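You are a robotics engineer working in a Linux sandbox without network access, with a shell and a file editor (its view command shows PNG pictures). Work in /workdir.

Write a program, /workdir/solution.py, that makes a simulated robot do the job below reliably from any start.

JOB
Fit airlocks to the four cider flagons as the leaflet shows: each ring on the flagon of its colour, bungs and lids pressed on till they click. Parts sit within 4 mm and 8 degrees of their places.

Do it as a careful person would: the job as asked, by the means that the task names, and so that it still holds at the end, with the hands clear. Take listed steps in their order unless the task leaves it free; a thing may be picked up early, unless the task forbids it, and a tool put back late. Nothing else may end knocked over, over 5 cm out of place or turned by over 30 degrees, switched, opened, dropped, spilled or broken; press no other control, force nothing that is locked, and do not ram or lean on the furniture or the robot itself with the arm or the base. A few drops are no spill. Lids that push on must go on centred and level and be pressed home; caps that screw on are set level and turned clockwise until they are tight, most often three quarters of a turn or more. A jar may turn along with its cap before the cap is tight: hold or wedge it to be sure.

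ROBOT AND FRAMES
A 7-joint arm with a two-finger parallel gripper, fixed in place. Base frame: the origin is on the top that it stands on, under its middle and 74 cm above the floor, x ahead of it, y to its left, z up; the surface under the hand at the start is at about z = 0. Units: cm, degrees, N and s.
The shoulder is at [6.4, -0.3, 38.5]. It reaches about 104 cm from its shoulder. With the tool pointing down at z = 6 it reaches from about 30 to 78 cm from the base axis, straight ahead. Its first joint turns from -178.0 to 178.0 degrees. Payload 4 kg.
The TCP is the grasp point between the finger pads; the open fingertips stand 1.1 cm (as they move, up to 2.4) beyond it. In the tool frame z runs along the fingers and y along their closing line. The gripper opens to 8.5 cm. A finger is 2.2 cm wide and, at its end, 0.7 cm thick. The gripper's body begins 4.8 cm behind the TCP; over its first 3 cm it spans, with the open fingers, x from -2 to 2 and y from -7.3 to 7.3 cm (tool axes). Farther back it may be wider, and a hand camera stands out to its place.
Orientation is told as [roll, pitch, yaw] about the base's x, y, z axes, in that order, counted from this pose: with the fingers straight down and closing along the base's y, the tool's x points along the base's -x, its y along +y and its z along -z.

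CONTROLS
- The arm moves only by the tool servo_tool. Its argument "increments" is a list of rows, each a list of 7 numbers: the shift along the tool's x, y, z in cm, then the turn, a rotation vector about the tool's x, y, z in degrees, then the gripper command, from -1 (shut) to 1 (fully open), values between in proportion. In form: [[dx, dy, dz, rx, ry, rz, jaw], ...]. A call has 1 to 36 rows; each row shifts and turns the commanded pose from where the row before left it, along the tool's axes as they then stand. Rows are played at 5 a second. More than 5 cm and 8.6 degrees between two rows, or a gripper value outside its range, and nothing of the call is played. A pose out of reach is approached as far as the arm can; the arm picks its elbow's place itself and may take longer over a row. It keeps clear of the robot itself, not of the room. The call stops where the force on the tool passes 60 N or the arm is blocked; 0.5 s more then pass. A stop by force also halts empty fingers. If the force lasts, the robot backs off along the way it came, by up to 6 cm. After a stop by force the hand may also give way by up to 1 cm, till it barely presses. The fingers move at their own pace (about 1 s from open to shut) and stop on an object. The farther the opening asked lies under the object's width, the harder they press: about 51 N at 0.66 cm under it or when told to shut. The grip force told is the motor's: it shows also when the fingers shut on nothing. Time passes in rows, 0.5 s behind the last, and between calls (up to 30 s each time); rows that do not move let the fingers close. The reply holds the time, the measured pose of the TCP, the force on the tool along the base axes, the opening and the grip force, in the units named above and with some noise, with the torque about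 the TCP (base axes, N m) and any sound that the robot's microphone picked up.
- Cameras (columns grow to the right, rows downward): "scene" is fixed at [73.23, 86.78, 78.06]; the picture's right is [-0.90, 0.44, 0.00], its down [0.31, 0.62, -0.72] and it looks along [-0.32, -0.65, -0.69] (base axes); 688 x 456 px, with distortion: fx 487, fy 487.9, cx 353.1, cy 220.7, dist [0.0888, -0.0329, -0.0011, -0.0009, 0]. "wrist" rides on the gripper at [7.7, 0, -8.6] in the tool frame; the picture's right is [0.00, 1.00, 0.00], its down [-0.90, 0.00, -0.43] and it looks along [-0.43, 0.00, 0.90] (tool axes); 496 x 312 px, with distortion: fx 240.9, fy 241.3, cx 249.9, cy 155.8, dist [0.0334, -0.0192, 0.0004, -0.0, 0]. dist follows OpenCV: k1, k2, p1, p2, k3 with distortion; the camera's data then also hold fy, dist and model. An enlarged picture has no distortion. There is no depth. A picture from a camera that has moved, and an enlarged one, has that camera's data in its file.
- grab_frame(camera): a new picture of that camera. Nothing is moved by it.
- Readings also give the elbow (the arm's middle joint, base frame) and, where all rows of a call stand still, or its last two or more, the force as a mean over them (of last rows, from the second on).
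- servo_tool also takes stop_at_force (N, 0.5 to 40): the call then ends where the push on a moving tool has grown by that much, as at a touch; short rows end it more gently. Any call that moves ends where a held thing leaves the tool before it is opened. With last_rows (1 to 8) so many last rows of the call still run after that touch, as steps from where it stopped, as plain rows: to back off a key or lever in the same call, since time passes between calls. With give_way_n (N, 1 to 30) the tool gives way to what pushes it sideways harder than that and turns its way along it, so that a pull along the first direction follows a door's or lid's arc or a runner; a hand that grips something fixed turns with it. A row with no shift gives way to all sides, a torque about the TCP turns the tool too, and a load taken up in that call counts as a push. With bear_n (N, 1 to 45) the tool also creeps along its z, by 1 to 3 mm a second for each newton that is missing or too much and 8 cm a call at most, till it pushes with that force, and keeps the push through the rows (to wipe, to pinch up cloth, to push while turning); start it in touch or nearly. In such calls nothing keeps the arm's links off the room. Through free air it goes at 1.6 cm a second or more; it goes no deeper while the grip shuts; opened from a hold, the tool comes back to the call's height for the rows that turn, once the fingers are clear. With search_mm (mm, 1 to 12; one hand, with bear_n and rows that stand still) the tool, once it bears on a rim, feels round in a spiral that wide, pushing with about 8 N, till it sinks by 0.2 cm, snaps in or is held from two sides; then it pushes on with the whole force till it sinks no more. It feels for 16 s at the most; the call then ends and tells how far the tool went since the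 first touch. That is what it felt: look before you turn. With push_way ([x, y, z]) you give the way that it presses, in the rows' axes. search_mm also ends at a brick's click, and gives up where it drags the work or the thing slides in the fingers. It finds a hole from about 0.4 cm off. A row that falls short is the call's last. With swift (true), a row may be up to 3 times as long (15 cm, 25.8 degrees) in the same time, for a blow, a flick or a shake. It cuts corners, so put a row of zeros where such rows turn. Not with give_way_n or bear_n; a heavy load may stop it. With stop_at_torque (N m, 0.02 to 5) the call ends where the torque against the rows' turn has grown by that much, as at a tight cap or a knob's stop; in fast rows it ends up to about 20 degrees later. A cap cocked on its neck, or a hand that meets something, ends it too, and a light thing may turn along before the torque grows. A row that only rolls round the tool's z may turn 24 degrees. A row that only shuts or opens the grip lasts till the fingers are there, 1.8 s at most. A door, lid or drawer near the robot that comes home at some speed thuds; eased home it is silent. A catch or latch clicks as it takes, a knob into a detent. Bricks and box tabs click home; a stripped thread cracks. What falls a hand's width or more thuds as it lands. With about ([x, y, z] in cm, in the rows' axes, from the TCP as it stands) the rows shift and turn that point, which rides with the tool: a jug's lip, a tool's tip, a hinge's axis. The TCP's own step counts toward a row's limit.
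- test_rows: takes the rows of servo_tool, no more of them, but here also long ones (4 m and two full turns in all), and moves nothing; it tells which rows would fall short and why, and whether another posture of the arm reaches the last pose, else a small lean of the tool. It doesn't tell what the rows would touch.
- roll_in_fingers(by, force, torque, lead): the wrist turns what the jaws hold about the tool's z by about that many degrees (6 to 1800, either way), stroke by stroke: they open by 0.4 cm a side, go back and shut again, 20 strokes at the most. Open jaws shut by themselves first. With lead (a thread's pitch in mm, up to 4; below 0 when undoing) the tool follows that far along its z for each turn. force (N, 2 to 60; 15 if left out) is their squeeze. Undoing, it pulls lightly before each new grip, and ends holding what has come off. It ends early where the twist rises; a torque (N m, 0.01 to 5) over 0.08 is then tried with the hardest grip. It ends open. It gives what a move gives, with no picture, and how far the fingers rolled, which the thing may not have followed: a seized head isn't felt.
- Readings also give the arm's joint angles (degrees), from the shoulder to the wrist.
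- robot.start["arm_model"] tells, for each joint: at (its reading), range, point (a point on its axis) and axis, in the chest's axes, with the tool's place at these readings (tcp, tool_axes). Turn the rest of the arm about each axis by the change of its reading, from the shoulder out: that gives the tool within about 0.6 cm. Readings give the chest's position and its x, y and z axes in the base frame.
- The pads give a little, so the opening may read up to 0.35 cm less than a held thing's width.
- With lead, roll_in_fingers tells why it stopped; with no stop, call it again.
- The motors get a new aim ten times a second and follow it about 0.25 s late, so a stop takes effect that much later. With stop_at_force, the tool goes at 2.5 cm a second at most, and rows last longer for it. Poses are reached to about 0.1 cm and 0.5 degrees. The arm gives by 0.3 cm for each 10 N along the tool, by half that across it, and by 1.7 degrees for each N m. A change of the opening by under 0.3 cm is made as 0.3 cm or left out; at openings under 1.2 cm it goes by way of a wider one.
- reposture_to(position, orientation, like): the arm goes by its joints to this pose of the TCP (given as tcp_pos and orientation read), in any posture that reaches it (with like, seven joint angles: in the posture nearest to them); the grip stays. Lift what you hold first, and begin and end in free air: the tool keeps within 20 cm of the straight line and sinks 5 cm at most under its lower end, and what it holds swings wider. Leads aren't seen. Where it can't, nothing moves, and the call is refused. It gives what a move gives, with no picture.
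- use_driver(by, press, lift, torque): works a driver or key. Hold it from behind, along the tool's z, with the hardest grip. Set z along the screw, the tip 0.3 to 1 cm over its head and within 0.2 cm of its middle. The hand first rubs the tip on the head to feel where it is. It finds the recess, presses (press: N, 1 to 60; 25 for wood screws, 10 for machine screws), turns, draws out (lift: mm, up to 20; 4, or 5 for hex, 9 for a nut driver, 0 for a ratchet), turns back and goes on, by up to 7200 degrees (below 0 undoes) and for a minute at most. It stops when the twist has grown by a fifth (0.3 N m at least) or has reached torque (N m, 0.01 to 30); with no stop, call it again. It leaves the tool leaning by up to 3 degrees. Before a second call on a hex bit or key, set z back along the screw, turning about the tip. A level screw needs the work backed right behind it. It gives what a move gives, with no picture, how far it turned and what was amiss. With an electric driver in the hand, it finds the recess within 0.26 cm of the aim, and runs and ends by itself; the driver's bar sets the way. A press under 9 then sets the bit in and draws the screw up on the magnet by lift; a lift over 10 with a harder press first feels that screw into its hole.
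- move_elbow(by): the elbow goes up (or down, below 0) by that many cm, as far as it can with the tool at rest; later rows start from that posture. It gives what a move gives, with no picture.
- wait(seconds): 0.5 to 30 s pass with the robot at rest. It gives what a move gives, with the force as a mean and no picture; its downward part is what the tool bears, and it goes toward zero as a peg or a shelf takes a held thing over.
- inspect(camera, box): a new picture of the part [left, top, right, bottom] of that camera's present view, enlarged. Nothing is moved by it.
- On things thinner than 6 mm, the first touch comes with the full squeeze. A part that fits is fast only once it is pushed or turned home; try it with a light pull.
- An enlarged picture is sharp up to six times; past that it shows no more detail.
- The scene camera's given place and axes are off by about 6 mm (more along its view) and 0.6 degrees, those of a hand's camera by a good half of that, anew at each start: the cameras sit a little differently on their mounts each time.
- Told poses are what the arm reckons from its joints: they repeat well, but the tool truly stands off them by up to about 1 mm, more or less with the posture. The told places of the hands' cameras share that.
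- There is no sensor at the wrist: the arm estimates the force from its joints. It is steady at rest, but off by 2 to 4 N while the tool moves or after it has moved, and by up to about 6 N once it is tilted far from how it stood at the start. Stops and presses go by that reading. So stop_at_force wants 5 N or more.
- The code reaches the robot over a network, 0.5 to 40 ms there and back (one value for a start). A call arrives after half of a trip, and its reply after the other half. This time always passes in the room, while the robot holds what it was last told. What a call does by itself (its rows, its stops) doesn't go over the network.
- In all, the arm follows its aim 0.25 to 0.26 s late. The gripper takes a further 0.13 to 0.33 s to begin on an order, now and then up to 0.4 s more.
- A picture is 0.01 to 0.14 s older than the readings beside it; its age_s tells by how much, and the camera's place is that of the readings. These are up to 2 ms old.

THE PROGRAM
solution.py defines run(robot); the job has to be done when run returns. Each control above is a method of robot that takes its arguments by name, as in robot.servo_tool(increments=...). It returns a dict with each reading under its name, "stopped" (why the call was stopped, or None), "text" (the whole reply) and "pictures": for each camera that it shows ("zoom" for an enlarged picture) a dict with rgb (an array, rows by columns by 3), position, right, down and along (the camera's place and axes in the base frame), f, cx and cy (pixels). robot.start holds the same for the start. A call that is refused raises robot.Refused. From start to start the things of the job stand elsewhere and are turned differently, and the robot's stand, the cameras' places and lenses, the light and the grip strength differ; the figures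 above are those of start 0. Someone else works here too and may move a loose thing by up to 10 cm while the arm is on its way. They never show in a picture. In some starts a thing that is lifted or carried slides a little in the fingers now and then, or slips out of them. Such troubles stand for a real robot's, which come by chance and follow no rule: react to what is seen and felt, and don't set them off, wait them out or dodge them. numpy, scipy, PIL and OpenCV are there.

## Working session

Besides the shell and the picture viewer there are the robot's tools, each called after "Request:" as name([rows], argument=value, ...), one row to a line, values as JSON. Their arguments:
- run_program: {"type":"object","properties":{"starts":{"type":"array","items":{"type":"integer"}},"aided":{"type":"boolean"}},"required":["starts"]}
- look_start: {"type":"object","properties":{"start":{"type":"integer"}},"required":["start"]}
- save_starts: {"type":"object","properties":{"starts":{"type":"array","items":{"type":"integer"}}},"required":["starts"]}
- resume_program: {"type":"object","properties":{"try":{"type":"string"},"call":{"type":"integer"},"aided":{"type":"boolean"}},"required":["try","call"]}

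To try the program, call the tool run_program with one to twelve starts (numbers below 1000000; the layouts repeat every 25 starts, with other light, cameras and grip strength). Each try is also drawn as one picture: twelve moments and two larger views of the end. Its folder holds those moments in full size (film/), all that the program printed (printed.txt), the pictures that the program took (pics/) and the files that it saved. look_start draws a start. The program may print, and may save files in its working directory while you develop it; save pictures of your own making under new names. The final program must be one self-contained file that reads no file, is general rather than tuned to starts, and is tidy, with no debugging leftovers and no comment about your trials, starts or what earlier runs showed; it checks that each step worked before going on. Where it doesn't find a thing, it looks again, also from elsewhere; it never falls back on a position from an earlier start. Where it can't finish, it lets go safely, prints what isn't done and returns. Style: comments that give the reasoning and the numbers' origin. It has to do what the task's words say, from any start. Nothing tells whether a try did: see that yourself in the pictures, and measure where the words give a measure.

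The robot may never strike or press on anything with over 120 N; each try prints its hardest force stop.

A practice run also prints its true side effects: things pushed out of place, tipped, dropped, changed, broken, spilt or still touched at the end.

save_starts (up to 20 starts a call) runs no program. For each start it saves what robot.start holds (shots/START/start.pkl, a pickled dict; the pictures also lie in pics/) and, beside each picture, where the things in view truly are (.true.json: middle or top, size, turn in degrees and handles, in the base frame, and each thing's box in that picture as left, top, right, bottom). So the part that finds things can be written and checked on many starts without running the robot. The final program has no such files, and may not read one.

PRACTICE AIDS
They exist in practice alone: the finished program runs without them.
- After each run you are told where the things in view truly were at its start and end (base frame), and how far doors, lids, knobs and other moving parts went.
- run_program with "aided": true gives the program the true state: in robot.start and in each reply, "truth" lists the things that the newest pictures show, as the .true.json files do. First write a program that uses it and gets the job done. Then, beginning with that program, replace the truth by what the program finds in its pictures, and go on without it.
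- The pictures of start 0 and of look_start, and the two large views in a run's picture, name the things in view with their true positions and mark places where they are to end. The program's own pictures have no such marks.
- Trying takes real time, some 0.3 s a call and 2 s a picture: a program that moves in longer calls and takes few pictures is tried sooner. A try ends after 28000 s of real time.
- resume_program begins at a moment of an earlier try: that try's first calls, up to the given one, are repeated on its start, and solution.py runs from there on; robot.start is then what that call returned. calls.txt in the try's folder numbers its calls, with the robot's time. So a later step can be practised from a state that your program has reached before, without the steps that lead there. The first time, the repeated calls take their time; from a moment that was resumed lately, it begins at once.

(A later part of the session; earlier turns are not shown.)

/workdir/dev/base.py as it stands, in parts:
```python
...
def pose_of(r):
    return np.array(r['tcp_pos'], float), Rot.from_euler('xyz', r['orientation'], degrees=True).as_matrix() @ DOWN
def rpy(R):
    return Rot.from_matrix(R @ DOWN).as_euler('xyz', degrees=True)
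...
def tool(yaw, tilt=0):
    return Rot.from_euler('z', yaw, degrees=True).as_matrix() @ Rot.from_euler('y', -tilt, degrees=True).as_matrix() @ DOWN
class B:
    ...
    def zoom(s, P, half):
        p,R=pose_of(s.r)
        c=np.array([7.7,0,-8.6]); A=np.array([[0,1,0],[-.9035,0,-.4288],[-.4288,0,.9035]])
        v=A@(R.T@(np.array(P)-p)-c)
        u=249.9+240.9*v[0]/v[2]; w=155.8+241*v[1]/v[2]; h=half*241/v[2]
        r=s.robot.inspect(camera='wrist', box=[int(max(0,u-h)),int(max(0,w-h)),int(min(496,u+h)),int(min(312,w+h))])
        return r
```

```bash
cd /workdir; ls runs/003_start0/pics; cat > dev/mont.py <<'EOF'
import sys, cv2, numpy as np
def mont(files, out, cols=3, label=True, scale=1.0):
    ims=[cv2.imread(f) if isinstance(f,str) else f for f in files]
    if scale!=1: ims=[cv2.resize(i,None,fx=scale,fy=scale,interpolation=cv2.INTER_AREA if scale<1 else cv2.INTER_CUBIC) for i in ims]
    h=max(i.shape[0] for i in ims); w=max(i.shape[1] for i in ims)
    rows=(len(ims)+cols-1)//cols
    g=np.zeros((rows*h,cols*w,3),np.uint8)
    for k,i in enumerate(ims):
        y,x=divmod(k,cols); g[y*h:y*h+i.shape[0],x*w:x*w+i.shape[1]]=i
        if label and isinstance(files[k],str): cv2.putText(g,files[k].split('/')[-1][:-4],(x*w+3,y*h+12),0,0.4,(0,255,255),1)
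    cv2.imwrite(out,g)
if __name__=='__main__':
    mont(sys.argv[4:],sys.argv[1],int(sys.argv[2]),scale=float(sys.argv[3]))
EOF
python3 dev/mont.py /tmp/a.png 3 1 $(ls runs/003_start0/pics/*.png | grep -v 000_)
```

```text
000_scene.json
000_scene.png
000_wrist.json
000_wrist.png
002_wrist.json
002_wrist.png
004_wrist.json
004_wrist.png
005_zoom.json
005_zoom.png
009_zoom.json
009_zoom.png
011_zoom.json
011_zoom.png
013_zoom.json
013_zoom.png
014_zoom.json
014_zoom.png
017_zoom.json
017_zoom.png
018_zoom.json
018_zoom.png
020_zoom.json
020_zoom.png
021_wrist.json
021_wrist.png
```

View /tmp/a.png

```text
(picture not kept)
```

```bash
cd /workdir
cat > /tmp/k.py <<'EOF'
import pickle, numpy as np
from scipy.spatial.transform import Rotation as Rot
np.set_printoptions(precision=3,suppress=True)
for s in (0,1,2,4,7):
    d=pickle.load(open(f'shots/{s}/start.pkl','rb'))
    m=d['arm_model']; q0=np.radians(m['at']); P=np.array(m['point'])+d['chest position']; A=np.array(m['axis']); A/=np.linalg.norm(A,axis=1)[:,None]
    T=np.eye(4); print(s,d['chest position'], d['chest axes'])
    for i in range(7):
        print('  ',T[:3,:3]@P[i]+T[:3,3], T[:3,:3]@A[i])
        R=Rot.from_rotvec(-A[i]*q0[i]).as_matrix(); E=np.eye(4);E[:3,:3]=R;E[:3,3]=P[i]-R@P[i]; T=T@E
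    print('  tcp',T[:3,:3]@(np.array(m['tcp'])+d['chest position'])+T[:3,3]); print(T[:3,:3]@np.array(m['tool_axes']).T)
    w=d['pictures']['wrist']; print({k:v for k,v in w.items() if k!='rgb'})
    R=Rot.from_euler('xyz',d['orientation'],degrees=True).as_matrix()@np.diag([-1,1,-1.])
    print(R.T@(w['position']-d['tcp_pos']), R.T@w['right'],R.T@w['down'],R.T@w['along'])
EOF
python3 /tmp/k.py; cat runs/003_start0/pics/009_zoom.json; echo; cat runs/003_start0/pics/004_wrist.json
```

```text
0 [-0.01, -0.01, 38.48] [[1.0, 0.0, 0.0], [0.0, 1.0, 0.0], [0.0, 0.0, 1.0]]
   [ 5.99 -0.01 25.65] [0. 0. 1.]
   [ 5.99  -0.552 38.48 ] [0. 1. 0.]
   [ 5.991 -1.19  59.52 ] [-0.  0. -1.]
   [ 5.993 -0.551 80.556] [ 0.  1. -0.]
   [  5.992   0.095 101.398] [ 0. -0. -1.]
   [  5.985   0.106 111.985] [ 0.  1. -0.]
   [  5.985   0.131 128.735] [ 0.  0. -1.]
  tcp [  5.993   0.127 142.935]
[[-1. -0. -0.]
 [ 0. -1. -0.]
 [-0. -0.  1.]]
{'position': array([21.92, 35.09, 44.45]), 'right': array([0.001, 1.   , 0.001]), 'down': array([ 0.903, -0.001,  0.429]), 'along': array([ 0.429,  0.001, -0.903]), 'f': 240.9, 'cx': 249.9, 'cy': 155.8, 'fy': 241.3, 'dist': array([ 0.033, -0.019,  0.   , -0.   ,  0.   ]), 'model': 'radial', 'age_s': 0.103}
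[ 7.79 -0.02 -8.71] [-0.001  1.    -0.001] [-0.903 -0.001 -0.429] [-0.429  0.001  0.903]
1 [-0.01, -0.01, 38.48] [[1.0, 0.0, 0.0], [0.0, 1.0, 0.0], [0.0, 0.0, 1.0]]
   [ 5.99 -0.01 25.65] [0. 0. 1.]
   [ 5.989 -0.551 38.48 ] [0. 1. 0.]
   [ 5.992 -1.187 59.524] [-0. -0. -1.]
   [ 5.993 -0.542 80.559] [-0.  1.  0.]
   [  5.997   0.083 101.402] [-0.  0. -1.]
   [  5.993   0.101 111.997] [-0.  1.  0.]
   [  5.994   0.118 128.737] [ 0.  0. -1.]
  tcp [  5.989   0.114 142.947]
[[-1.  0. -0.]
 [-0. -1. -0.]
 [-0. -0.  1.]]
{'position': array([35.54, 25.78, 39.87]), 'right': array([0.001, 1.   , 0.   ]), 'down': array([ 0.902, -0.001,  0.432]), 'along': array([ 0.432,  0.   , -0.902]), 'f': 240.9, 'cx': 249.9, 'cy': 155.8, 'fy': 241.3, 'dist': array([ 0.033, -0.019,  0.   , -0.   ,  0.   ]), 'model': 'radial', 'age_s': 0.045}
[ 7.78  0.08 -8.73] [-0.001  1.    -0.   ] [-0.902 -0.001 -0.432] [-0.432  0.     0.902]
2 [-0.01, -0.0, 38.47] [[1.0, 0.0004, 0.0], [-0.0004, 1.0, 0.0], [0.0, 0.0, 1.0]]
   [ 5.99  0.   25.64] [0. 0. 1.]
   [ 5.991 -0.539 38.47 ] [0. 1. 0.]
   [ 5.989 -1.17  59.514] [-0.  0. -1.]
   [ 5.992 -0.533 80.552] [0. 1. 0.]
   [  5.992   0.106 101.392] [ 0. -0. -1.]
   [  5.99    0.117 111.988] [ 0.  1. -0.]
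   [  5.993   0.139 128.738] [-0. -0. -1.]
  tcp [  5.991   0.138 142.938]
[[-1. -0.  0.]
 [ 0. -1.  0.]
 [ 0.  0.  1.]]
{'position': array([ 20.06, -40.79,  42.15]), 'right': array([-0.002,  1.   ,  0.   ]), 'down': array([0.903, 0.002, 0.43 ]), 'along': array([ 0.43 ,  0.001, -0.903]), 'f': 240.9, 'cx': 249.9, 'cy': 155.8, 'fy': 241.3, 'dist': array([ 0.033, -0.019,  0.   , -0.   ,  0.   ]), 'model': 'radial', 'age_s': 0.02}
[ 7.63   0.073 -8.73 ] [ 0.  1. -0.] [-0.903  0.    -0.43 ] [-0.43   0.     0.903]
4 [-0.01, 0.01, 38.49] [[1.0, 0.0, 0.0], [0.0, 1.0, 0.0], [0.0, 0.0, 1.0]]
   [ 5.99  0.01 25.66] [0. 0. 1.]
   [ 5.993 -0.528 38.49 ] [-0.  1.  0.]
   [ 5.985 -1.169 59.53 ] [ 0. -0. -1.]
   [ 5.989 -0.529 80.564] [ 0.  1. -0.]
   [  5.986   0.103 101.404] [ 0. -0. -1.]
   [  5.987   0.117 112.   ] [-0.  1. -0.]
   [  5.988   0.143 128.74 ] [ 0. -0. -1.]
  tcp [  5.988   0.148 142.95 ]
[[-1.  0. -0.]
 [-0. -1.  0.]
 [-0.  0.  1.]]
{'position': array([42.35,  0.9 , 46.51]), 'right': array([0.003, 1.   , 0.001]), 'down': array([ 0.902, -0.003,  0.432]), 'along': array([ 0.432, -0.001, -0.902]), 'f': 240.9, 'cx': 249.9, 'cy': 155.8, 'fy': 241.3, 'dist': array([ 0.033, -0.019,  0.   , -0.   ,  0.   ]), 'model': 'radial', 'age_s': 0.041}
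[ 7.73   0.157 -8.76 ] [-0.001  1.    -0.001] [-0.902 -0.001 -0.432] [-0.432  0.     0.902]
7 [-0.01, 0.0, 38.48] [[1.0, 0.0004, 0.0], [-0.0004, 1.0, 0.0], [0.0, 0.0, 1.0]]
   [ 5.99  0.   25.65] [0. 0. 1.]
   [ 5.986 -0.534 38.48 ] [0. 1. 0.]
   [ 5.987 -1.18  59.525] [ 0. -0. -1.]
   [ 5.986 -0.541 80.559] [0. 1. 0.]
   [  5.982   0.097 101.396] [-0. -0. -1.]
   [  5.982   0.11  111.987] [0. 1. 0.]
   [  5.982   0.13  128.737] [ 0. -0. -1.]
  tcp [  5.985   0.133 142.937]
[[-1. -0. -0.]
 [ 0. -1.  0.]
 [-0.  0.  1.]]
{'position': array([ 45.75, -10.09,  45.9 ]), 'right': array([-0.001,  1.   , -0.   ]), 'down': array([0.902, 0.001, 0.431]), 'along': array([ 0.431,  0.   , -0.902]), 'f': 240.9, 'cx': 249.9, 'cy': 155.8, 'fy': 241.3, 'dist': array([ 0.033, -0.019,  0.   , -0.   ,  0.   ]), 'model': 'radial', 'age_s': 0.018}
[ 7.655  0.083 -8.713] [-0.001  1.     0.   ] [-0.903 -0.    -0.429] [-0.429 -0.     0.903]
{"position": [23.3, 17.88, 20.68], "right": [0.0012, 1.0, 0.0013], "down": [0.9033, -0.0016, 0.429], "along": [0.429, 0.0007, -0.9033], "f": 989.3, "cx": 421.3, "cy": 138.5, "age_s": 0.114}
{"position": [37.22, 14.93, 33.66], "right": [0.0003, 1.0, 0.0021], "down": [0.9044, -0.0012, 0.4267], "along": [0.4267, 0.0017, -0.9044], "f": 240.9, "cx": 249.9, "cy": 155.8, "fy": 241.3, "dist": [0.0334, -0.0192, 0.0004, -0.0, 0], "model": "radial", "age_s": 0.12}
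```

```bash
cd /workdir; cat > dev/cam.py <<'EOF'
import numpy as np, cv2, json
class Cam:
    def __init__(s, d):
        s.pos=np.array(d['position'],float); A=np.array([d['right'],d['down'],d['along']],float)
        u,_,v=np.linalg.svd(A); s.A=u@v
        s.f=np.array([d['f'],d.get('fy',d['f'])],float); s.c=np.array([d['cx'],d['cy']],float); s.dist=np.array(d.get('dist',np.zeros(5)),float)
        s.K=np.array([[s.f[0],0,s.c[0]],[0,s.f[1],s.c[1]],[0,0,1]])
    def project(s,P):
        v=(np.asarray(P,float)-s.pos)@s.A.T; x=v[...,0]/v[...,2]; y=v[...,1]/v[...,2]
        k1,k2,p1,p2,k3=s.dist; r2=x*x+y*y; g=1+k1*r2+k2*r2*r2
        return np.stack([x*g+2*p1*x*y+p2*(r2+2*x*x), y*g+p1*(r2+2*y*y)+2*p2*x*y],-1)*s.f+s.c
    def ray(s,uv):
        n=cv2.undistortPoints(np.array(uv,float).reshape(-1,1,2),s.K,s.dist).reshape(-1,2)
        d=np.c_[n,np.ones(len(n))]@s.A; return d/np.linalg.norm(d,axis=1)[:,None]
    def hit(s,uv,z):
        d=s.ray(uv); return s.pos+d*((z-s.pos[2])/d[:,2:3])
def load(p):
    c=Cam(json.load(open(p+'.json'))); c.im=cv2.imread(p+'.png'); return c
def tri(obs):
    M=np.zeros((3,3)); b=np.zeros(3)
    for c,uv in obs:
        d=c.ray(uv)[0]; N=np.eye(3)-np.outer(d,d); M+=N; b+=N@c.pos
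    return np.linalg.solve(M,b)
EOF
cat > /tmp/t.py <<'EOF'
import sys; sys.path.insert(0,'dev')
from cam import *
a=load('runs/003_start0/pics/002_wrist'); s=load('runs/002_start0/pics/005_zoom')
for ua,us in (((71,65),(405,55)),((151,127),(368,115)),((212,180),(326,182)),((265,222),(279,261))):
    print(tri([(a,ua),(s,us)]))
b=load('runs/003_start0/pics/021_wrist'); s=load('runs/002_start0/pics/000_scene')
for ua,us in (((107,37),(252,291)),((32,61),(221,283)),((86,133),(203,309)),((151,117),(236,318))):
    print(tri([(b,ua),(s,us)]))
s=load('runs/002_start0/pics/001_zoom')
print(s.hit([(365,444),(548,222),(212,405)],0))
EOF
python3 /tmp/t.py
```

```text
[33.99927196  4.37526955 15.21566682]
[40.14645044 10.01445322 14.40419087]
[46.69432141 15.95842051 14.06589113]
[53.31807973 22.38708415 13.67403659]
[65.22968553 27.00673083  5.3227659 ]
[69.70086864 22.59439001  5.1749968 ]
[74.18010559 26.74737649  4.89977008]
[69.62136825 31.2270696   5.02862807]
[[ 75.30925068   5.67398568   0.        ]
 [ 45.13202244 -23.9396831    0.        ]
 [ 88.95611969  -7.42376791   0.        ]]
```

```bash
cd /workdir; cat >> dev/base.py <<'EOF'
PTS=np.array([[6,0,25.65],[6,-.54,38.48],[6,-1.18,59.52],[6,-.54,80.56],[6,.1,101.4],[6,.11,111.99],[6,.13,128.74]])
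AXS=np.array([[0,0,1],[0,1,0],[0,0,-1],[0,1,0],[0,0,-1],[0,1,0],[0,0,-1.]])
def srs(p,R):
    w=p-30.95*R[:,2]-[6,0,38.48]; az=np.arctan2(w[1],w[0]); h=np.hypot(w[0],w[1]); d=np.linalg.norm(w)
    q4=np.arccos(np.clip((d*d-42.08**2-31.43**2)/(2*42.08*31.43),-1,1))
    q2=np.arctan2(h,w[2])-np.arctan2(31.43*np.sin(q4),42.08+31.43*np.cos(q4))
    M=(Rot.from_euler('z',az)*Rot.from_euler('y',q2+q4)).as_matrix().T@R@np.diag([-1,-1,1.])
    a,b,c=Rot.from_matrix(M).as_euler('ZYZ')
    return np.degrees([az,q2,0,q4,-a,b,-c])
CAMP=np.array([7.7,0,-8.6]); CAMZ=np.array([-.4288,0,.9035])
def look_pose(P,yaw,tilt,dist):
    R=tool(yaw,tilt); return np.array(P)-R@(CAMP+dist*CAMZ),R
def rep(b,p,R):
    q=srs(np.array(p,float),R)
    try:
        b.r=b.robot.reposture_to(position=[float(v) for v in p],orientation=[float(v) for v in rpy(R)],like=[float(v) for v in q])
    except b.robot.Refused as e:
        print('refused',e,np.round(q)); return False
    p1,R1=pose_of(b.r)
    print('rep',np.round(p,1),'like',np.round(q),'got',b.r['joint angles'],'err',np.round(p1-p,2),np.round(np.degrees(Rot.from_matrix(R1@R.T).as_rotvec()),2),b.r['t'],b.r['stopped'])
    return True
EOF
cat dev/base.py > solution.py; cat >> solution.py <<'EOF'
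def run(robot):
    b=B(robot)
    for box in ([400,0,570,130],[380,80,560,190]):
        robot.inspect(camera='scene',box=box)
    F=np.array([39.6,9.8,13])
    for yaw,tilt,dist in ((60,-10,24),(140,-10,24),(230,-10,24),(320,-10,24),(320,30,30),(200,-25,22)):
        p,R=look_pose(F,yaw,tilt,dist)
        if rep(b,p,R):
            b.zoom(F,3.3)
            b.zoom(F-[0,0,5],8)
    F=np.array([69.5,26.6,3])
    for yaw,tilt,dist in ((200,-25,28),(100,0,28),(320,20,28)):
        p,R=look_pose(F,yaw,tilt,dist)
        if rep(b,p,R):
            b.zoom(F,7)
    for yaw in (90,180,270):
        rep(b,[50,42,25],tool(yaw))
        robot.inspect(camera='scene',box=[200,20,500,320])
EOF
```

```text
(no output)
```

Request:
run_program(starts=[0])

```text
start 0: the program ran to its end; ended at 88 s after 32 calls; force stops 0; side effects: none; picture: runs/004_start0/film.png
truly, at the start (base frame, cm): neck ring middle [37.1, -16.7, 0.6], turned 121.0 degrees; airlock cup middle [62.8, 14.6, 3.9], turned 31.0 degrees; float bell middle [20.9, 25.5, 1.7], turned 18.0 degrees; neck ring middle [18.0, -3.9, 0.6], turned 55.0 degrees; airlock cup middle [74.7, 42.6, 1.7], turned -24.0 degrees; float bell middle [45.4, -3.1, 1.7], turned 49.0 degrees; neck ring middle [33.3, 14.0, 0.6], turned 152.0 degrees; airlock cup middle [63.9, 1.8, 3.9], turned -55.0 degrees; float bell middle [39.2, 32.6, 1.7], turned -23.0 degrees; neck ring middle [14.7, -18.7, 0.6], turned -36.0 degrees; airlock cup middle [57.1, 52.1, 3.9], turned -142.0 degrees; float bell middle [28.2, -5.2, 1.7], turned 77.0 degrees; rubber bung middle [56.8, 4.9, 1.5], turned 83.0 degrees; airlock lid middle [45.8, -14.4, 0.7], turned 150.0 degrees; rubber bung middle [54.7, 46.3, 1.5], turned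 125.0 degrees; airlock lid middle [29.1, -22.4, 0.7], turned -140.0 degrees
truly, at the end (base frame, cm): neck ring middle [37.1, -16.7, 0.6], turned 121.0 degrees; airlock cup middle [62.8, 14.6, 3.9], turned 31.0 degrees; float bell middle [20.9, 25.5, 1.7], turned 18.0 degrees; neck ring middle [18.0, -3.9, 0.6], turned 55.0 degrees; airlock cup middle [74.7, 42.6, 1.7], turned -24.0 degrees; float bell middle [45.4, -3.1, 1.7], turned 49.0 degrees; neck ring middle [33.3, 14.0, 0.6], turned 152.0 degrees; airlock cup middle [63.9, 1.8, 3.9], turned -55.0 degrees; float bell middle [39.2, 32.6, 1.7], turned -23.0 degrees; airlock cup middle [57.1, 52.1, 3.9], turned -142.0 degrees; rubber bung middle [56.8, 4.9, 1.5], turned 83.0 degrees; airlock lid middle [45.8, -14.4, 0.7], turned 150.0 degrees; rubber bung middle [54.7, 46.3, 1.5], turned 125.0 degrees; airlock lid middle [29.1, -22.4, 0.7], turned -140.0 degrees; rubber bung middle [35.8, 26.1, 1.5], turned -131.0 degrees; airlock lid middle [53.9, -3.3, 0.7], turned -72.0 degrees
rep [39.5  9.6 26.3] like [  21.   21.    0.  110.    7.   57. -146.] got [23.8, 21.3, 3.4, 110.3, 6.0, 56.3, -144.2] err [-0.02 -0.01  0.  ] [ 0.14  0.04 -0.12] 14.2 None
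rep [39.8  9.6 26.3] like [ 24.  14.   0. 121.  14.  41. -74.] got [22.5, 14.3, -1.2, 121.3, 14.2, 40.5, -74.1] err [-0.   -0.02 -0.04] [ 0.15 -0.13  0.03] 18.7 None
rep [39.8 10.  26.3] like [ 11.  13.   0. 124. -11.  36.  47.] got [9.1, 12.7, -2.0, 123.6, -9.8, 36.4, 46.5] err [-0.03 -0.01 -0.02] [-0.08  0.06  0.  ] 25.6 None
rep [39.4 10.  26.3] like [ 10.  21.   0. 112.  -9.  55. 136.] got [10.8, 20.5, 1.2, 111.6, -9.5, 54.8, 136.3] err [ 0.02  0.01 -0.02] [-0.28 -0.03  0.03] 30.9 None
rep [29.1 18.6 26.4] like [ 69.  17.   0. 127.  37.  52.  44.] got [68.2, 16.9, 0.2, 126.9, 36.3, 52.5, 45.1] err [-0.03 -0.    0.01] [-0.    0.26 -0.3 ] 36.4 None
rep [36.6  8.7 24. ] like [ 13.   7.   0. 147. -69.   3.  75.] got [-49.3, 33.0, -86.0, 145.1, -93.4, -36.2, 95.6] err [0.15 0.03 0.1 ] [-0.1   0.28  0.1 ] 43.7 None
rep [66.5 25.5 20. ] like [24. 44.  0. 88.  4. 24. -7.] got [23.4, 43.8, -0.1, 87.8, 3.3, 23.4, -6.0] err [ 0.    0.05 -0.02] [0.09 0.03 0.24] 49.7 None
rep [70.2 22.4 19.7] like [ 19.  63.   0.  40.   0.  77. -99.] got [19.5, 62.8, 1.3, 40.2, -1.1, 77.0, -98.5] err [0.03 0.01 0.02] [-0.1  -0.02  0.1 ] 55.1 None
rep [62.  32.9 17.2] like [40. 56.  0. 64. 23. 59. 88.] got [38.7, 56.1, -1.8, 63.9, 25.0, 58.7, 87.3] err [-0.02 -0.03  0.  ] [ 0.14 -0.12 -0.13] 65.2 None
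rep [50 42 25] like [  44.   48.    0.   62.   -0.   70. -134.] got [44.1, 47.8, 1.3, 62.4, -0.9, 69.7, -133.1] err [-0.05 -0.06 -0.01] [ 0.1 -0.2 -0.1] 77.1 None
rep [50 42 25] like [ 44.  48.   0.  62.  -0.  70. -44.] got [43.0, 48.1, -1.3, 61.6, 1.1, 70.4, -44.0] err [ 0.02 -0.02  0.01] [-0.1  0.1  0.1] 82.4 None
rep [50 42 25] like [44. 48.  0. 62. -0. 70. 46.] got [42.9, 48.0, -1.6, 62.0, 1.4, 70.0, 45.8] err [0.02 0.01 0.01] [ 0.  -0.1  0.2] 87.6 None
```

```bash
cd /workdir; P=runs/004_start0/pics; ls $P/*.png | xargs -n1 basename | tr '\n' ' '; python3 dev/mont.py /tmp/a.png 3 1 $(ls $P/*.png | grep -v 000_ | sed -n '3,17p');  python3 dev/mont.py /tmp/b.png 2 1 $(ls $P/*.png | grep -v 000_ | sed -n '1,2p;18,20p')
```

```text
000_scene.png 000_wrist.png 001_zoom.png 002_zoom.png 005_zoom.png 006_zoom.png 008_zoom.png 009_zoom.png 012_zoom.png 013_zoom.png 016_zoom.png 017_zoom.png 020_zoom.png 021_zoom.png 024_zoom.png 025_zoom.png 028_zoom.png 031_zoom.png 034_zoom.png 037_zoom.png 040_zoom.png 043_zoom.png 
```

View /tmp/a.png

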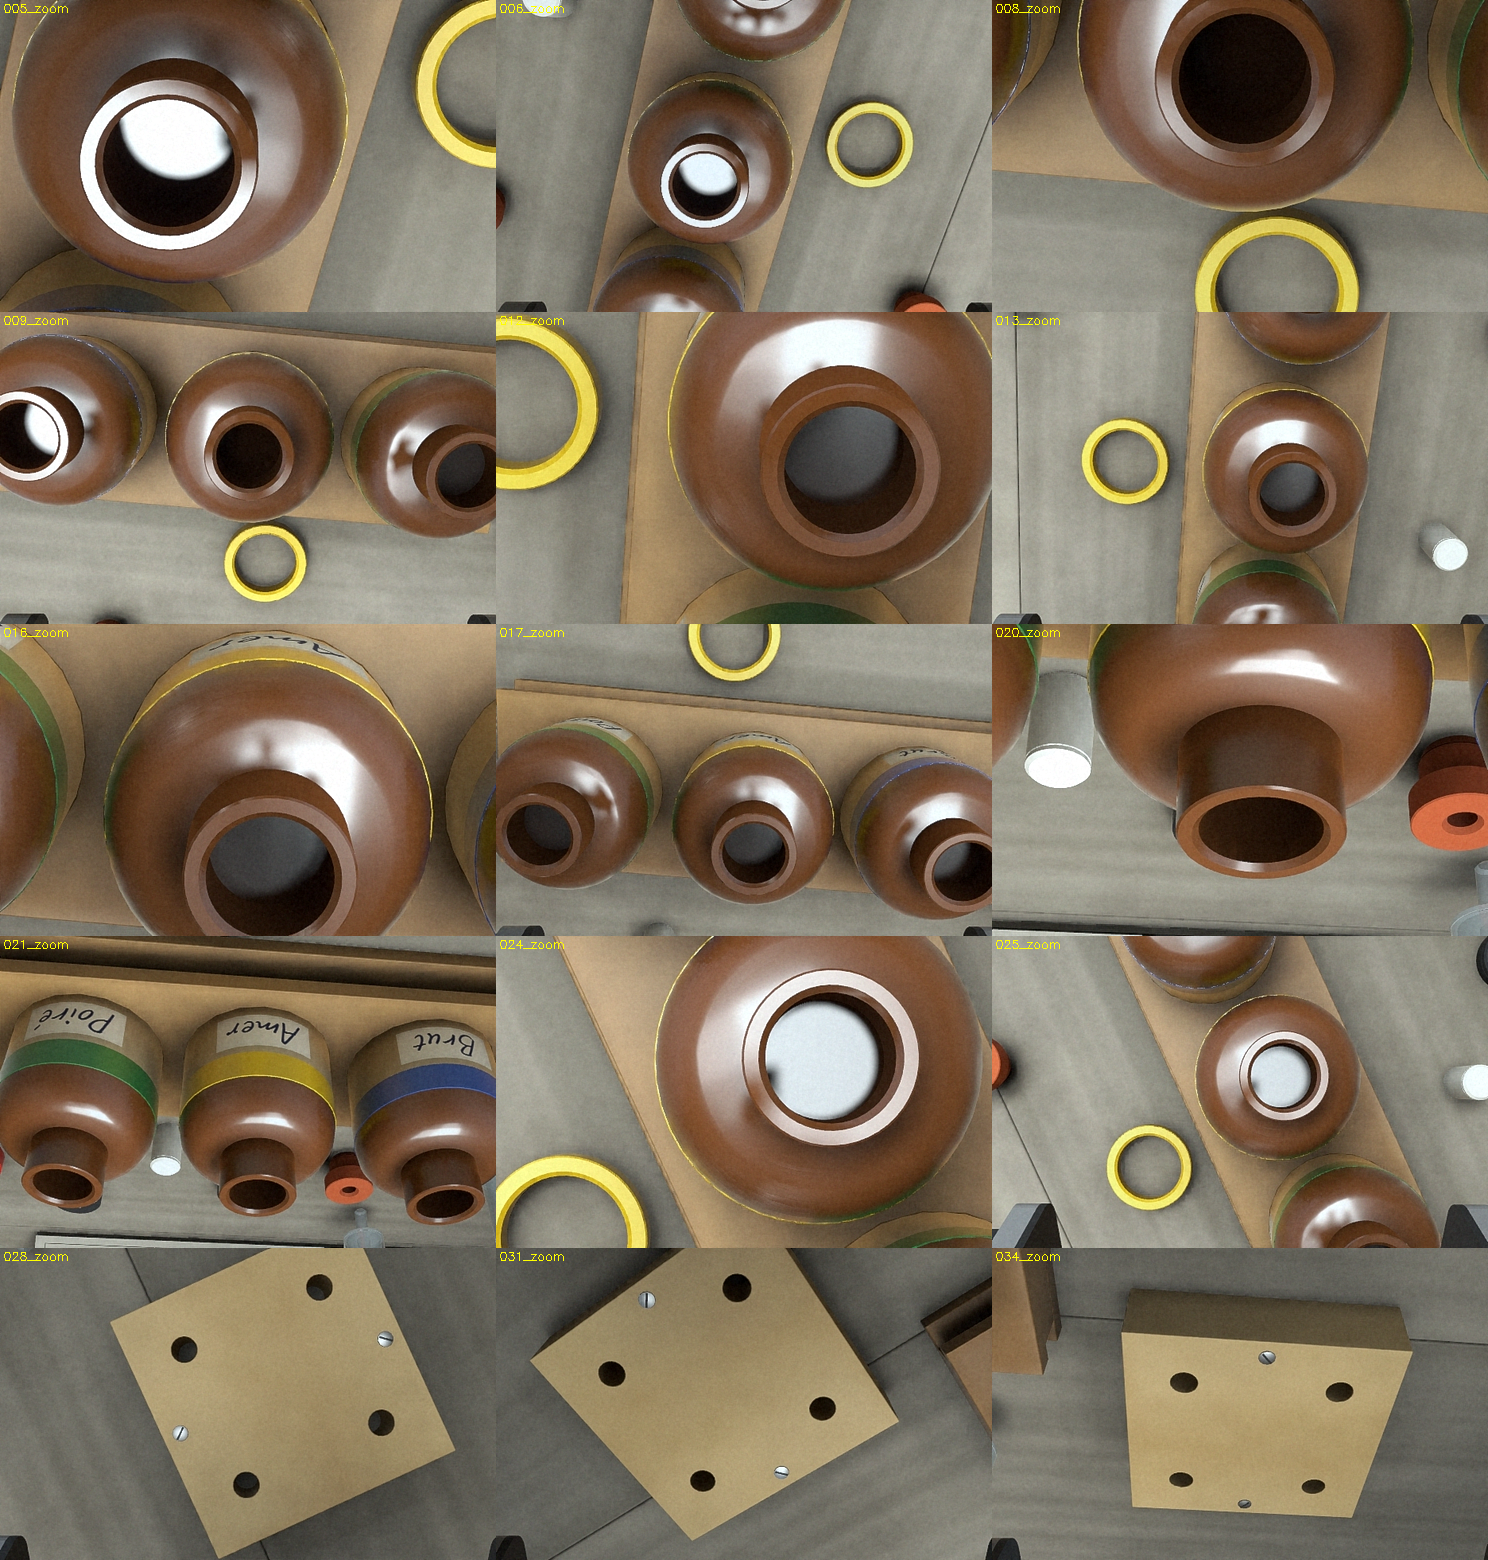

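View /tmp/b.png

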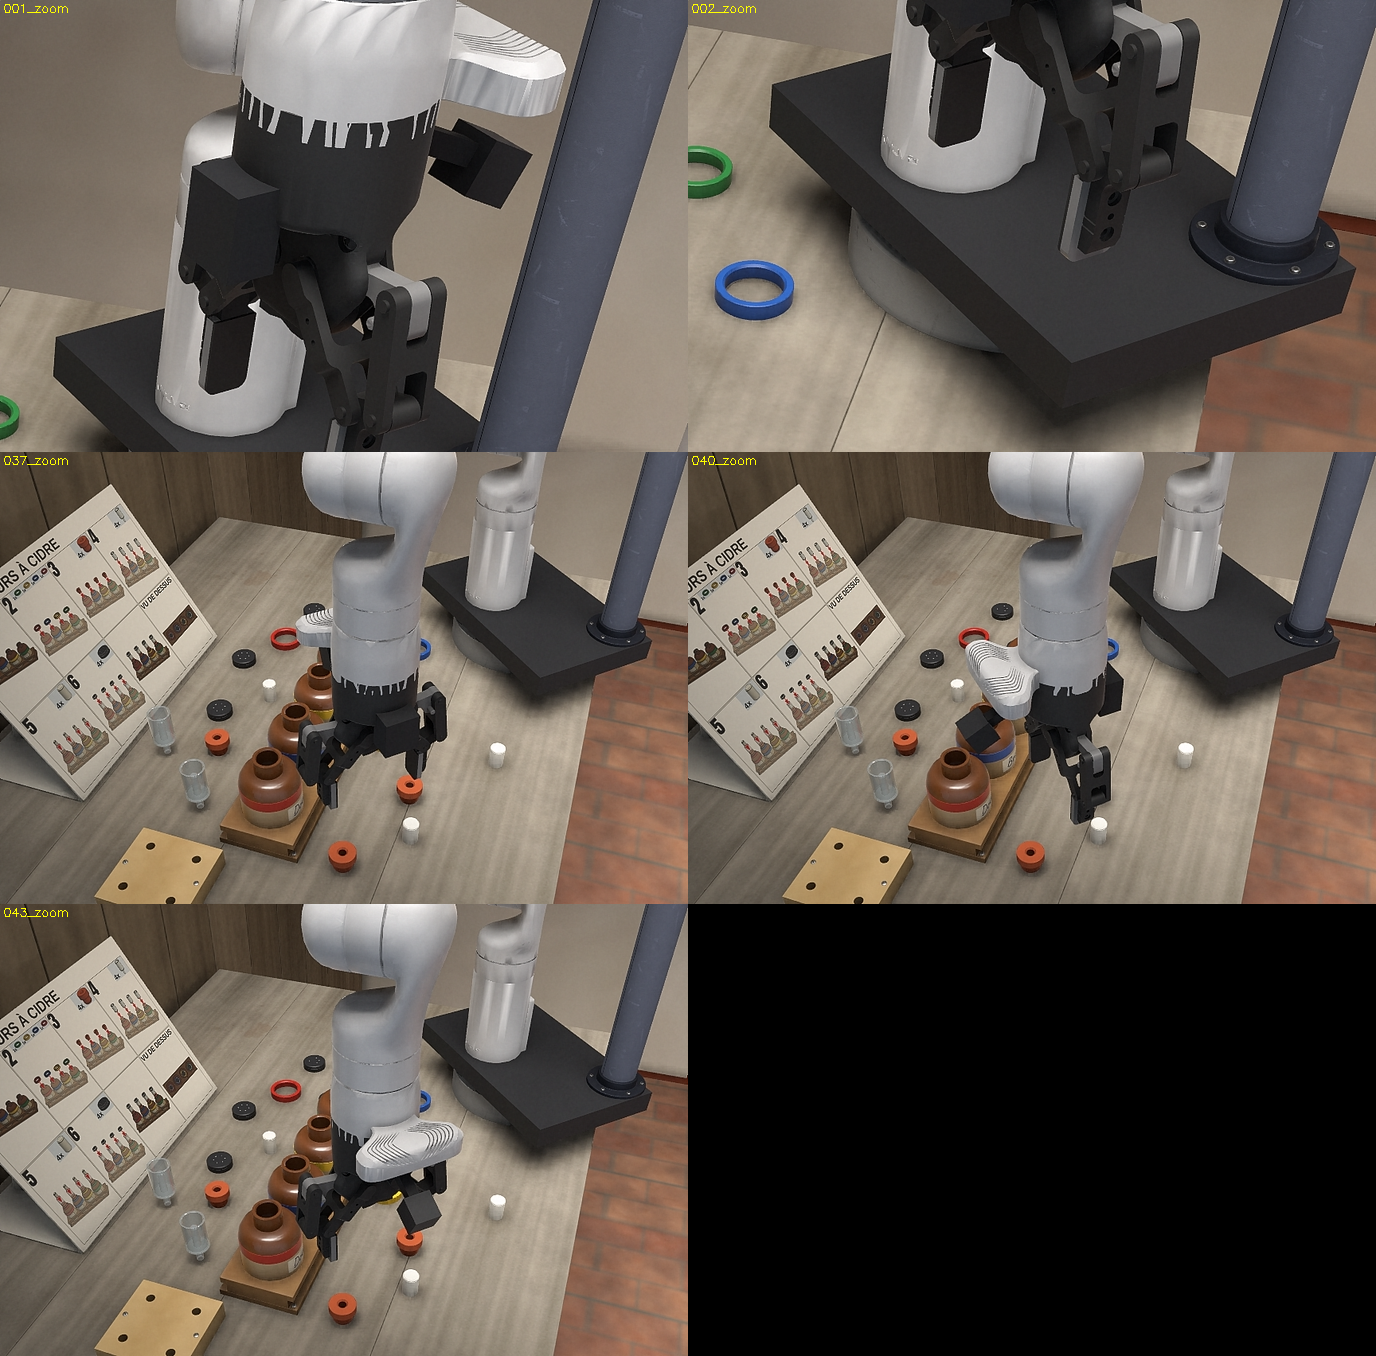

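```bash
cd /workdir; cat > dev/geo.py <<'EOF'
import sys; sys.path.insert(0,'/workdir/dev')
from cam import *
from scipy.spatial.transform import Rotation as Rot
from scipy.optimize import least_squares
from scipy import ndimage as ndi
import copy
np.set_printoptions(precision=3,suppress=True,linewidth=150)
def corr(c,x):
    d=copy.copy(c); d.pos=c.pos+c.A.T@x[:3]; d.A=Rot.from_rotvec(np.radians(x[3:6])).as_matrix()@c.A; return d
TH=np.linspace(0,2*np.pi,90,endpoint=False)
def circ(x,y,z,r,th=TH): return np.c_[x+r*np.cos(th),y+r*np.sin(th),np.full(len(th),z)]
def edges(c,P,w):
    uv=c.project(P); t=np.roll(uv,-1,0)-np.roll(uv,1,0); t/=np.linalg.norm(t,axis=1)[:,None]; n=t[:,::-1]*[1,-1]
    s=np.arange(-w-1,w+1.01,.25); im=np.sqrt(cv2.GaussianBlur(c.im.astype(np.float32),(0,0),.8))
    pr=0
    for k in (-2,-1,0,1,2):
        q=(uv[:,None]+s[None,:,None]*n[:,None]+k*t[:,None]).astype(np.float32)
        pr=pr+cv2.remap(im,q[...,0],q[...,1],cv2.INTER_LINEAR,borderMode=cv2.BORDER_REPLICATE)/5
    g=np.linalg.norm(pr[:,8:]-pr[:,:-8],axis=2); s=s[4:-4]; i=g.argmax(1)
    ok=(g.max(1)>.5)&(i>0)&(i<len(s)-1)&(uv>4).all(1)&(uv<np.array(c.im.shape[1::-1])-4).all(1)
    return uv+s[i][:,None]*n,n,ok
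def draw(c,Ps,im=None,k=1):
    im=cv2.resize(c.im,None,fx=k,fy=k,interpolation=cv2.INTER_CUBIC) if im is None else im
    for P in Ps:
        for u in (c.project(P)+.5)*k-.5:
            if abs(u).max()<5000: cv2.circle(im,tuple(np.round(u*16).astype(int)),8,(0,255,0),-1,cv2.LINE_AA,4)
    return im
EOF
cat > /tmp/t.py <<'EOF'
import sys; sys.path.insert(0,'dev')
from geo import *
from mont import mont
P='runs/004_start0/pics/'
V={n:load(P+'%03d_zoom'%n) for n in (5,6,8,9,12,13,16,17,20,21,24,25,28,31,34)}
pts={'neck':{5:(169,165),6:(208,185),8:(252,80),9:(248,141),12:(362,158),13:(301,180),16:(271,250),17:(257,231),20:(269,207),21:(262,258),24:(335,121),25:(291,140)},
'ring':{6:(373,146),9:(265,251),13:(132,150),25:(156,231)},
'h1':{28:(184,101),31:(207,233),34:(321,238)},'h2':{28:(319,39),31:(116,126),34:(189,231)},'h3':{28:(381,174),31:(241,40),34:(192,134)},'h4':{28:(246,237),31:(326,160),34:(347,144)}}
names=list(pts)
X=np.array([tri([(V[n],u) for n,u in pts[k].items()]) for k in names]); print(X)
def f(x):
    r=[]
    for i,k in enumerate(names):
        for n,u in pts[k].items(): r.append(corr(V[n],x).project(x[6+3*i:9+3*i])-u)
    return np.concatenate(r+[x[:6]*2,[(x[11]-1.2)*30]])
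s=least_squares(f,np.r_[np.zeros(6),X.ravel()],loss='soft_l1'); print(s.x[:6],s.x[6:].reshape(-1,3),s.fun)
EOF
python3 /tmp/t.py
```

```text
[[41.049  8.733 13.403]
 [33.371 13.717  3.412]
 [70.742 28.988  7.532]
 [73.344 24.241  5.348]
 [70.43  21.498 -1.415]
 [67.332 27.536  4.867]]
[-0.158 -0.433  0.061  0.024  0.111 -2.156] [[41.089  8.65  12.587]
 [33.242 14.336  1.2  ]
 [71.272 28.38   6.947]
 [75.656 25.599  2.716]
 [70.376 21.405 -3.486]
 [66.285 25.96   3.519]] [  -0.897   -0.648    0.446    0.292    0.654   -1.04     1.239    2.938   -7.099   -0.263   -0.261    2.084    0.24     4.198    1.104   -1.524
    1.779   -0.278   -3.677    0.644   -0.77    -0.045    0.555   -0.701   -0.86    -0.545   -1.381    0.549   -0.978    0.177    0.636    0.074
   42.753    4.59    -3.113    7.224    0.139   -0.793   -0.679    0.301    0.506   -2.555  131.413    0.875  -32.501   -0.527    5.669  -26.
    0.844    0.82     0.898   -1.633   -0.105    4.09  -153.041   -0.501   -0.316   -0.865    0.123    0.049    0.222   -4.312   -0.001]
```

```bash
cd /workdir; cat > /tmp/t.py <<'EOF'
import sys; sys.path.insert(0,'dev')
from geo import *
from mont import mont
P='runs/004_start0/pics/'
V={n:load(P+'%03d_zoom'%n) for n in (5,6,8,9,12,13,16,17,20,21,24,25,28,31,34)}
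pts={'neck':{5:(169,165),6:(208,185),8:(252,80),9:(248,141),12:(362,158),13:(301,180),16:(271,250),17:(257,231),20:(269,207),21:(262,258),24:(335,121),25:(291,140)},
'ring':{6:(373,146),9:(265,251),13:(132,150),25:(156,231)}}
H={28:[(184,101),(319,39),(381,174),(246,237)],31:[(207,233),(116,126),(241,40),(326,160)],34:[(321,238),(189,231),(192,134),(347,144)]}
ref=V[28].hit(H[28],3)
for n in H:
    for u,p in zip(H[n],V[n].hit(H[n],3)):
        pts.setdefault('h%d'%np.linalg.norm(ref-p,axis=1).argmin(),{})[n]=u
names=list(pts)
X=np.array([tri([(V[n],u) for n,u in pts[k].items()]) for k in names])
def f(x):
    r=[]
    for i,k in enumerate(names):
        for n,u in pts[k].items(): r.append(corr(V[n],x).project(x[6+3*i:9+3*i])-u)
    return np.concatenate(r+[x[:6]*2,[(x[11]-1.2)*30]])
s=least_squares(f,np.r_[np.zeros(6),X.ravel()],loss='soft_l1'); print(s.x[:6],s.x[6:].reshape(-1,3),np.std(s.fun))
x=s.x[:6]; X=s.x[6:].reshape(-1,3)
C={n:corr(V[n],x) for n in V}
def rad(n,u,z,c): return np.linalg.norm(C[n].hit(u,z)[:,:2]-c[:2],axis=1)
print('neck',rad(5,[(80,165),(96,165),(103,165)],X[0,2],X[0]),'ring',rad(6,[(331,146),(340,146)],1.2,X[1]),'hole',rad(28,[(171,101),(197,101)],X[2,2],X[2]))
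# circles: (object, radius, dz)
circles=[[0,1.9,0],[0,1.55,0],[1,2.6,0],[2,.55,0],[3,.55,0],[4,.55,0],[5,.55,0]]
r0=np.array([rad(5,[(80,165)],X[0,2],X[0])[0],rad(5,[(96,165)],X[0,2],X[0])[0],2.6,.55,.55,.55,.55])
p=np.r_[x,X.ravel(),r0]
for w in (3,2,1.5):
    E=[]
    for j,(o,_,_) in enumerate(circles):
        for n in pts[names[o]]:
            q,nn,ok=edges(corr(V[n],p),circ(*p[6+3*o:9+3*o],p[24+j]),w); E.append((j,o,n,q[ok],nn[ok],TH[ok]))
    def g(p):
        C={n:corr(V[n],p) for n in V}
        return np.concatenate([((C[n].project(circ(*p[6+3*o:9+3*o],p[24+j],th))-q)*nn).sum(1) for j,o,n,q,nn,th in E]+[p[:6]])
    s=least_squares(g,p,loss='soft_l1',f_scale=.5); p=s.x; print(p[:6],np.std(s.fun))
print(p[6:24].reshape(-1,3),p[24:])
np.save('/tmp/cal0.npy',p[:6])
N=p[6:9]; C={n:corr(V[n],p) for n in V}
mont([draw(C[20],[circ(*N,p[24]),circ(*N,p[25]),circ(N[0],N[1],N[2]-2,p[24])],k=1.5),draw(C[21],[circ(N[0],N[1],z,4.0) for z in (2.6,6,7.5)],k=1.5),draw(C[5],[circ(*N,p[24]),circ(*N,p[25])],k=1.5),draw(C[13],[circ(N[0],N[1],z,4.0) for z in (7.5,)],k=1.5)],'/tmp/a.png',2)
print('block corners',C[28].hit([(110,74),(455,201),(219,310)],p[14]), C[34].hit([(130,83),(421,103),(361,269),(140,258)],p[14]))
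EOF
python3 /tmp/t.py
```

```text
[-0.284 -0.441  0.046  0.045 -0.158 -0.106] [[41.135  8.707 12.568]
 [33.094 14.107  1.2  ]
 [70.947 30.537  3.09 ]
 [75.652 25.803  3.063]
 [70.92  21.101  3.034]
 [66.207 25.841  3.045]] 1.3179395288059415
neck [1.887 1.545 1.395] ring [2.661 2.091] hole [0.575 0.593]
[-0.255 -0.465  0.324  0.098 -0.122 -0.019] 0.8855637754700906
[-0.253 -0.46  -0.293  0.063 -0.108 -0.182] 0.536612913852305
[-0.238 -0.468 -0.301  0.082 -0.078 -0.275] 0.45059366663252337
[[41.14   8.677 12.676]
 [32.998 14.169  1.066]
 [70.991 30.583  3.067]
 [75.743 25.761  3.06 ]
 [70.926 21.016  3.034]
 [66.166 25.84   3.061]] [1.918 1.587 2.755 0.581 0.581 0.582 0.582]
block corners [[71.019 34.154  3.067]
 [70.922 17.432  3.067]
 [62.59  25.846  3.067]] [[62.553 25.947  3.067]
 [71.014 34.195  3.067]
 [79.412 25.815  3.067]
 [70.858 17.504  3.067]]
```

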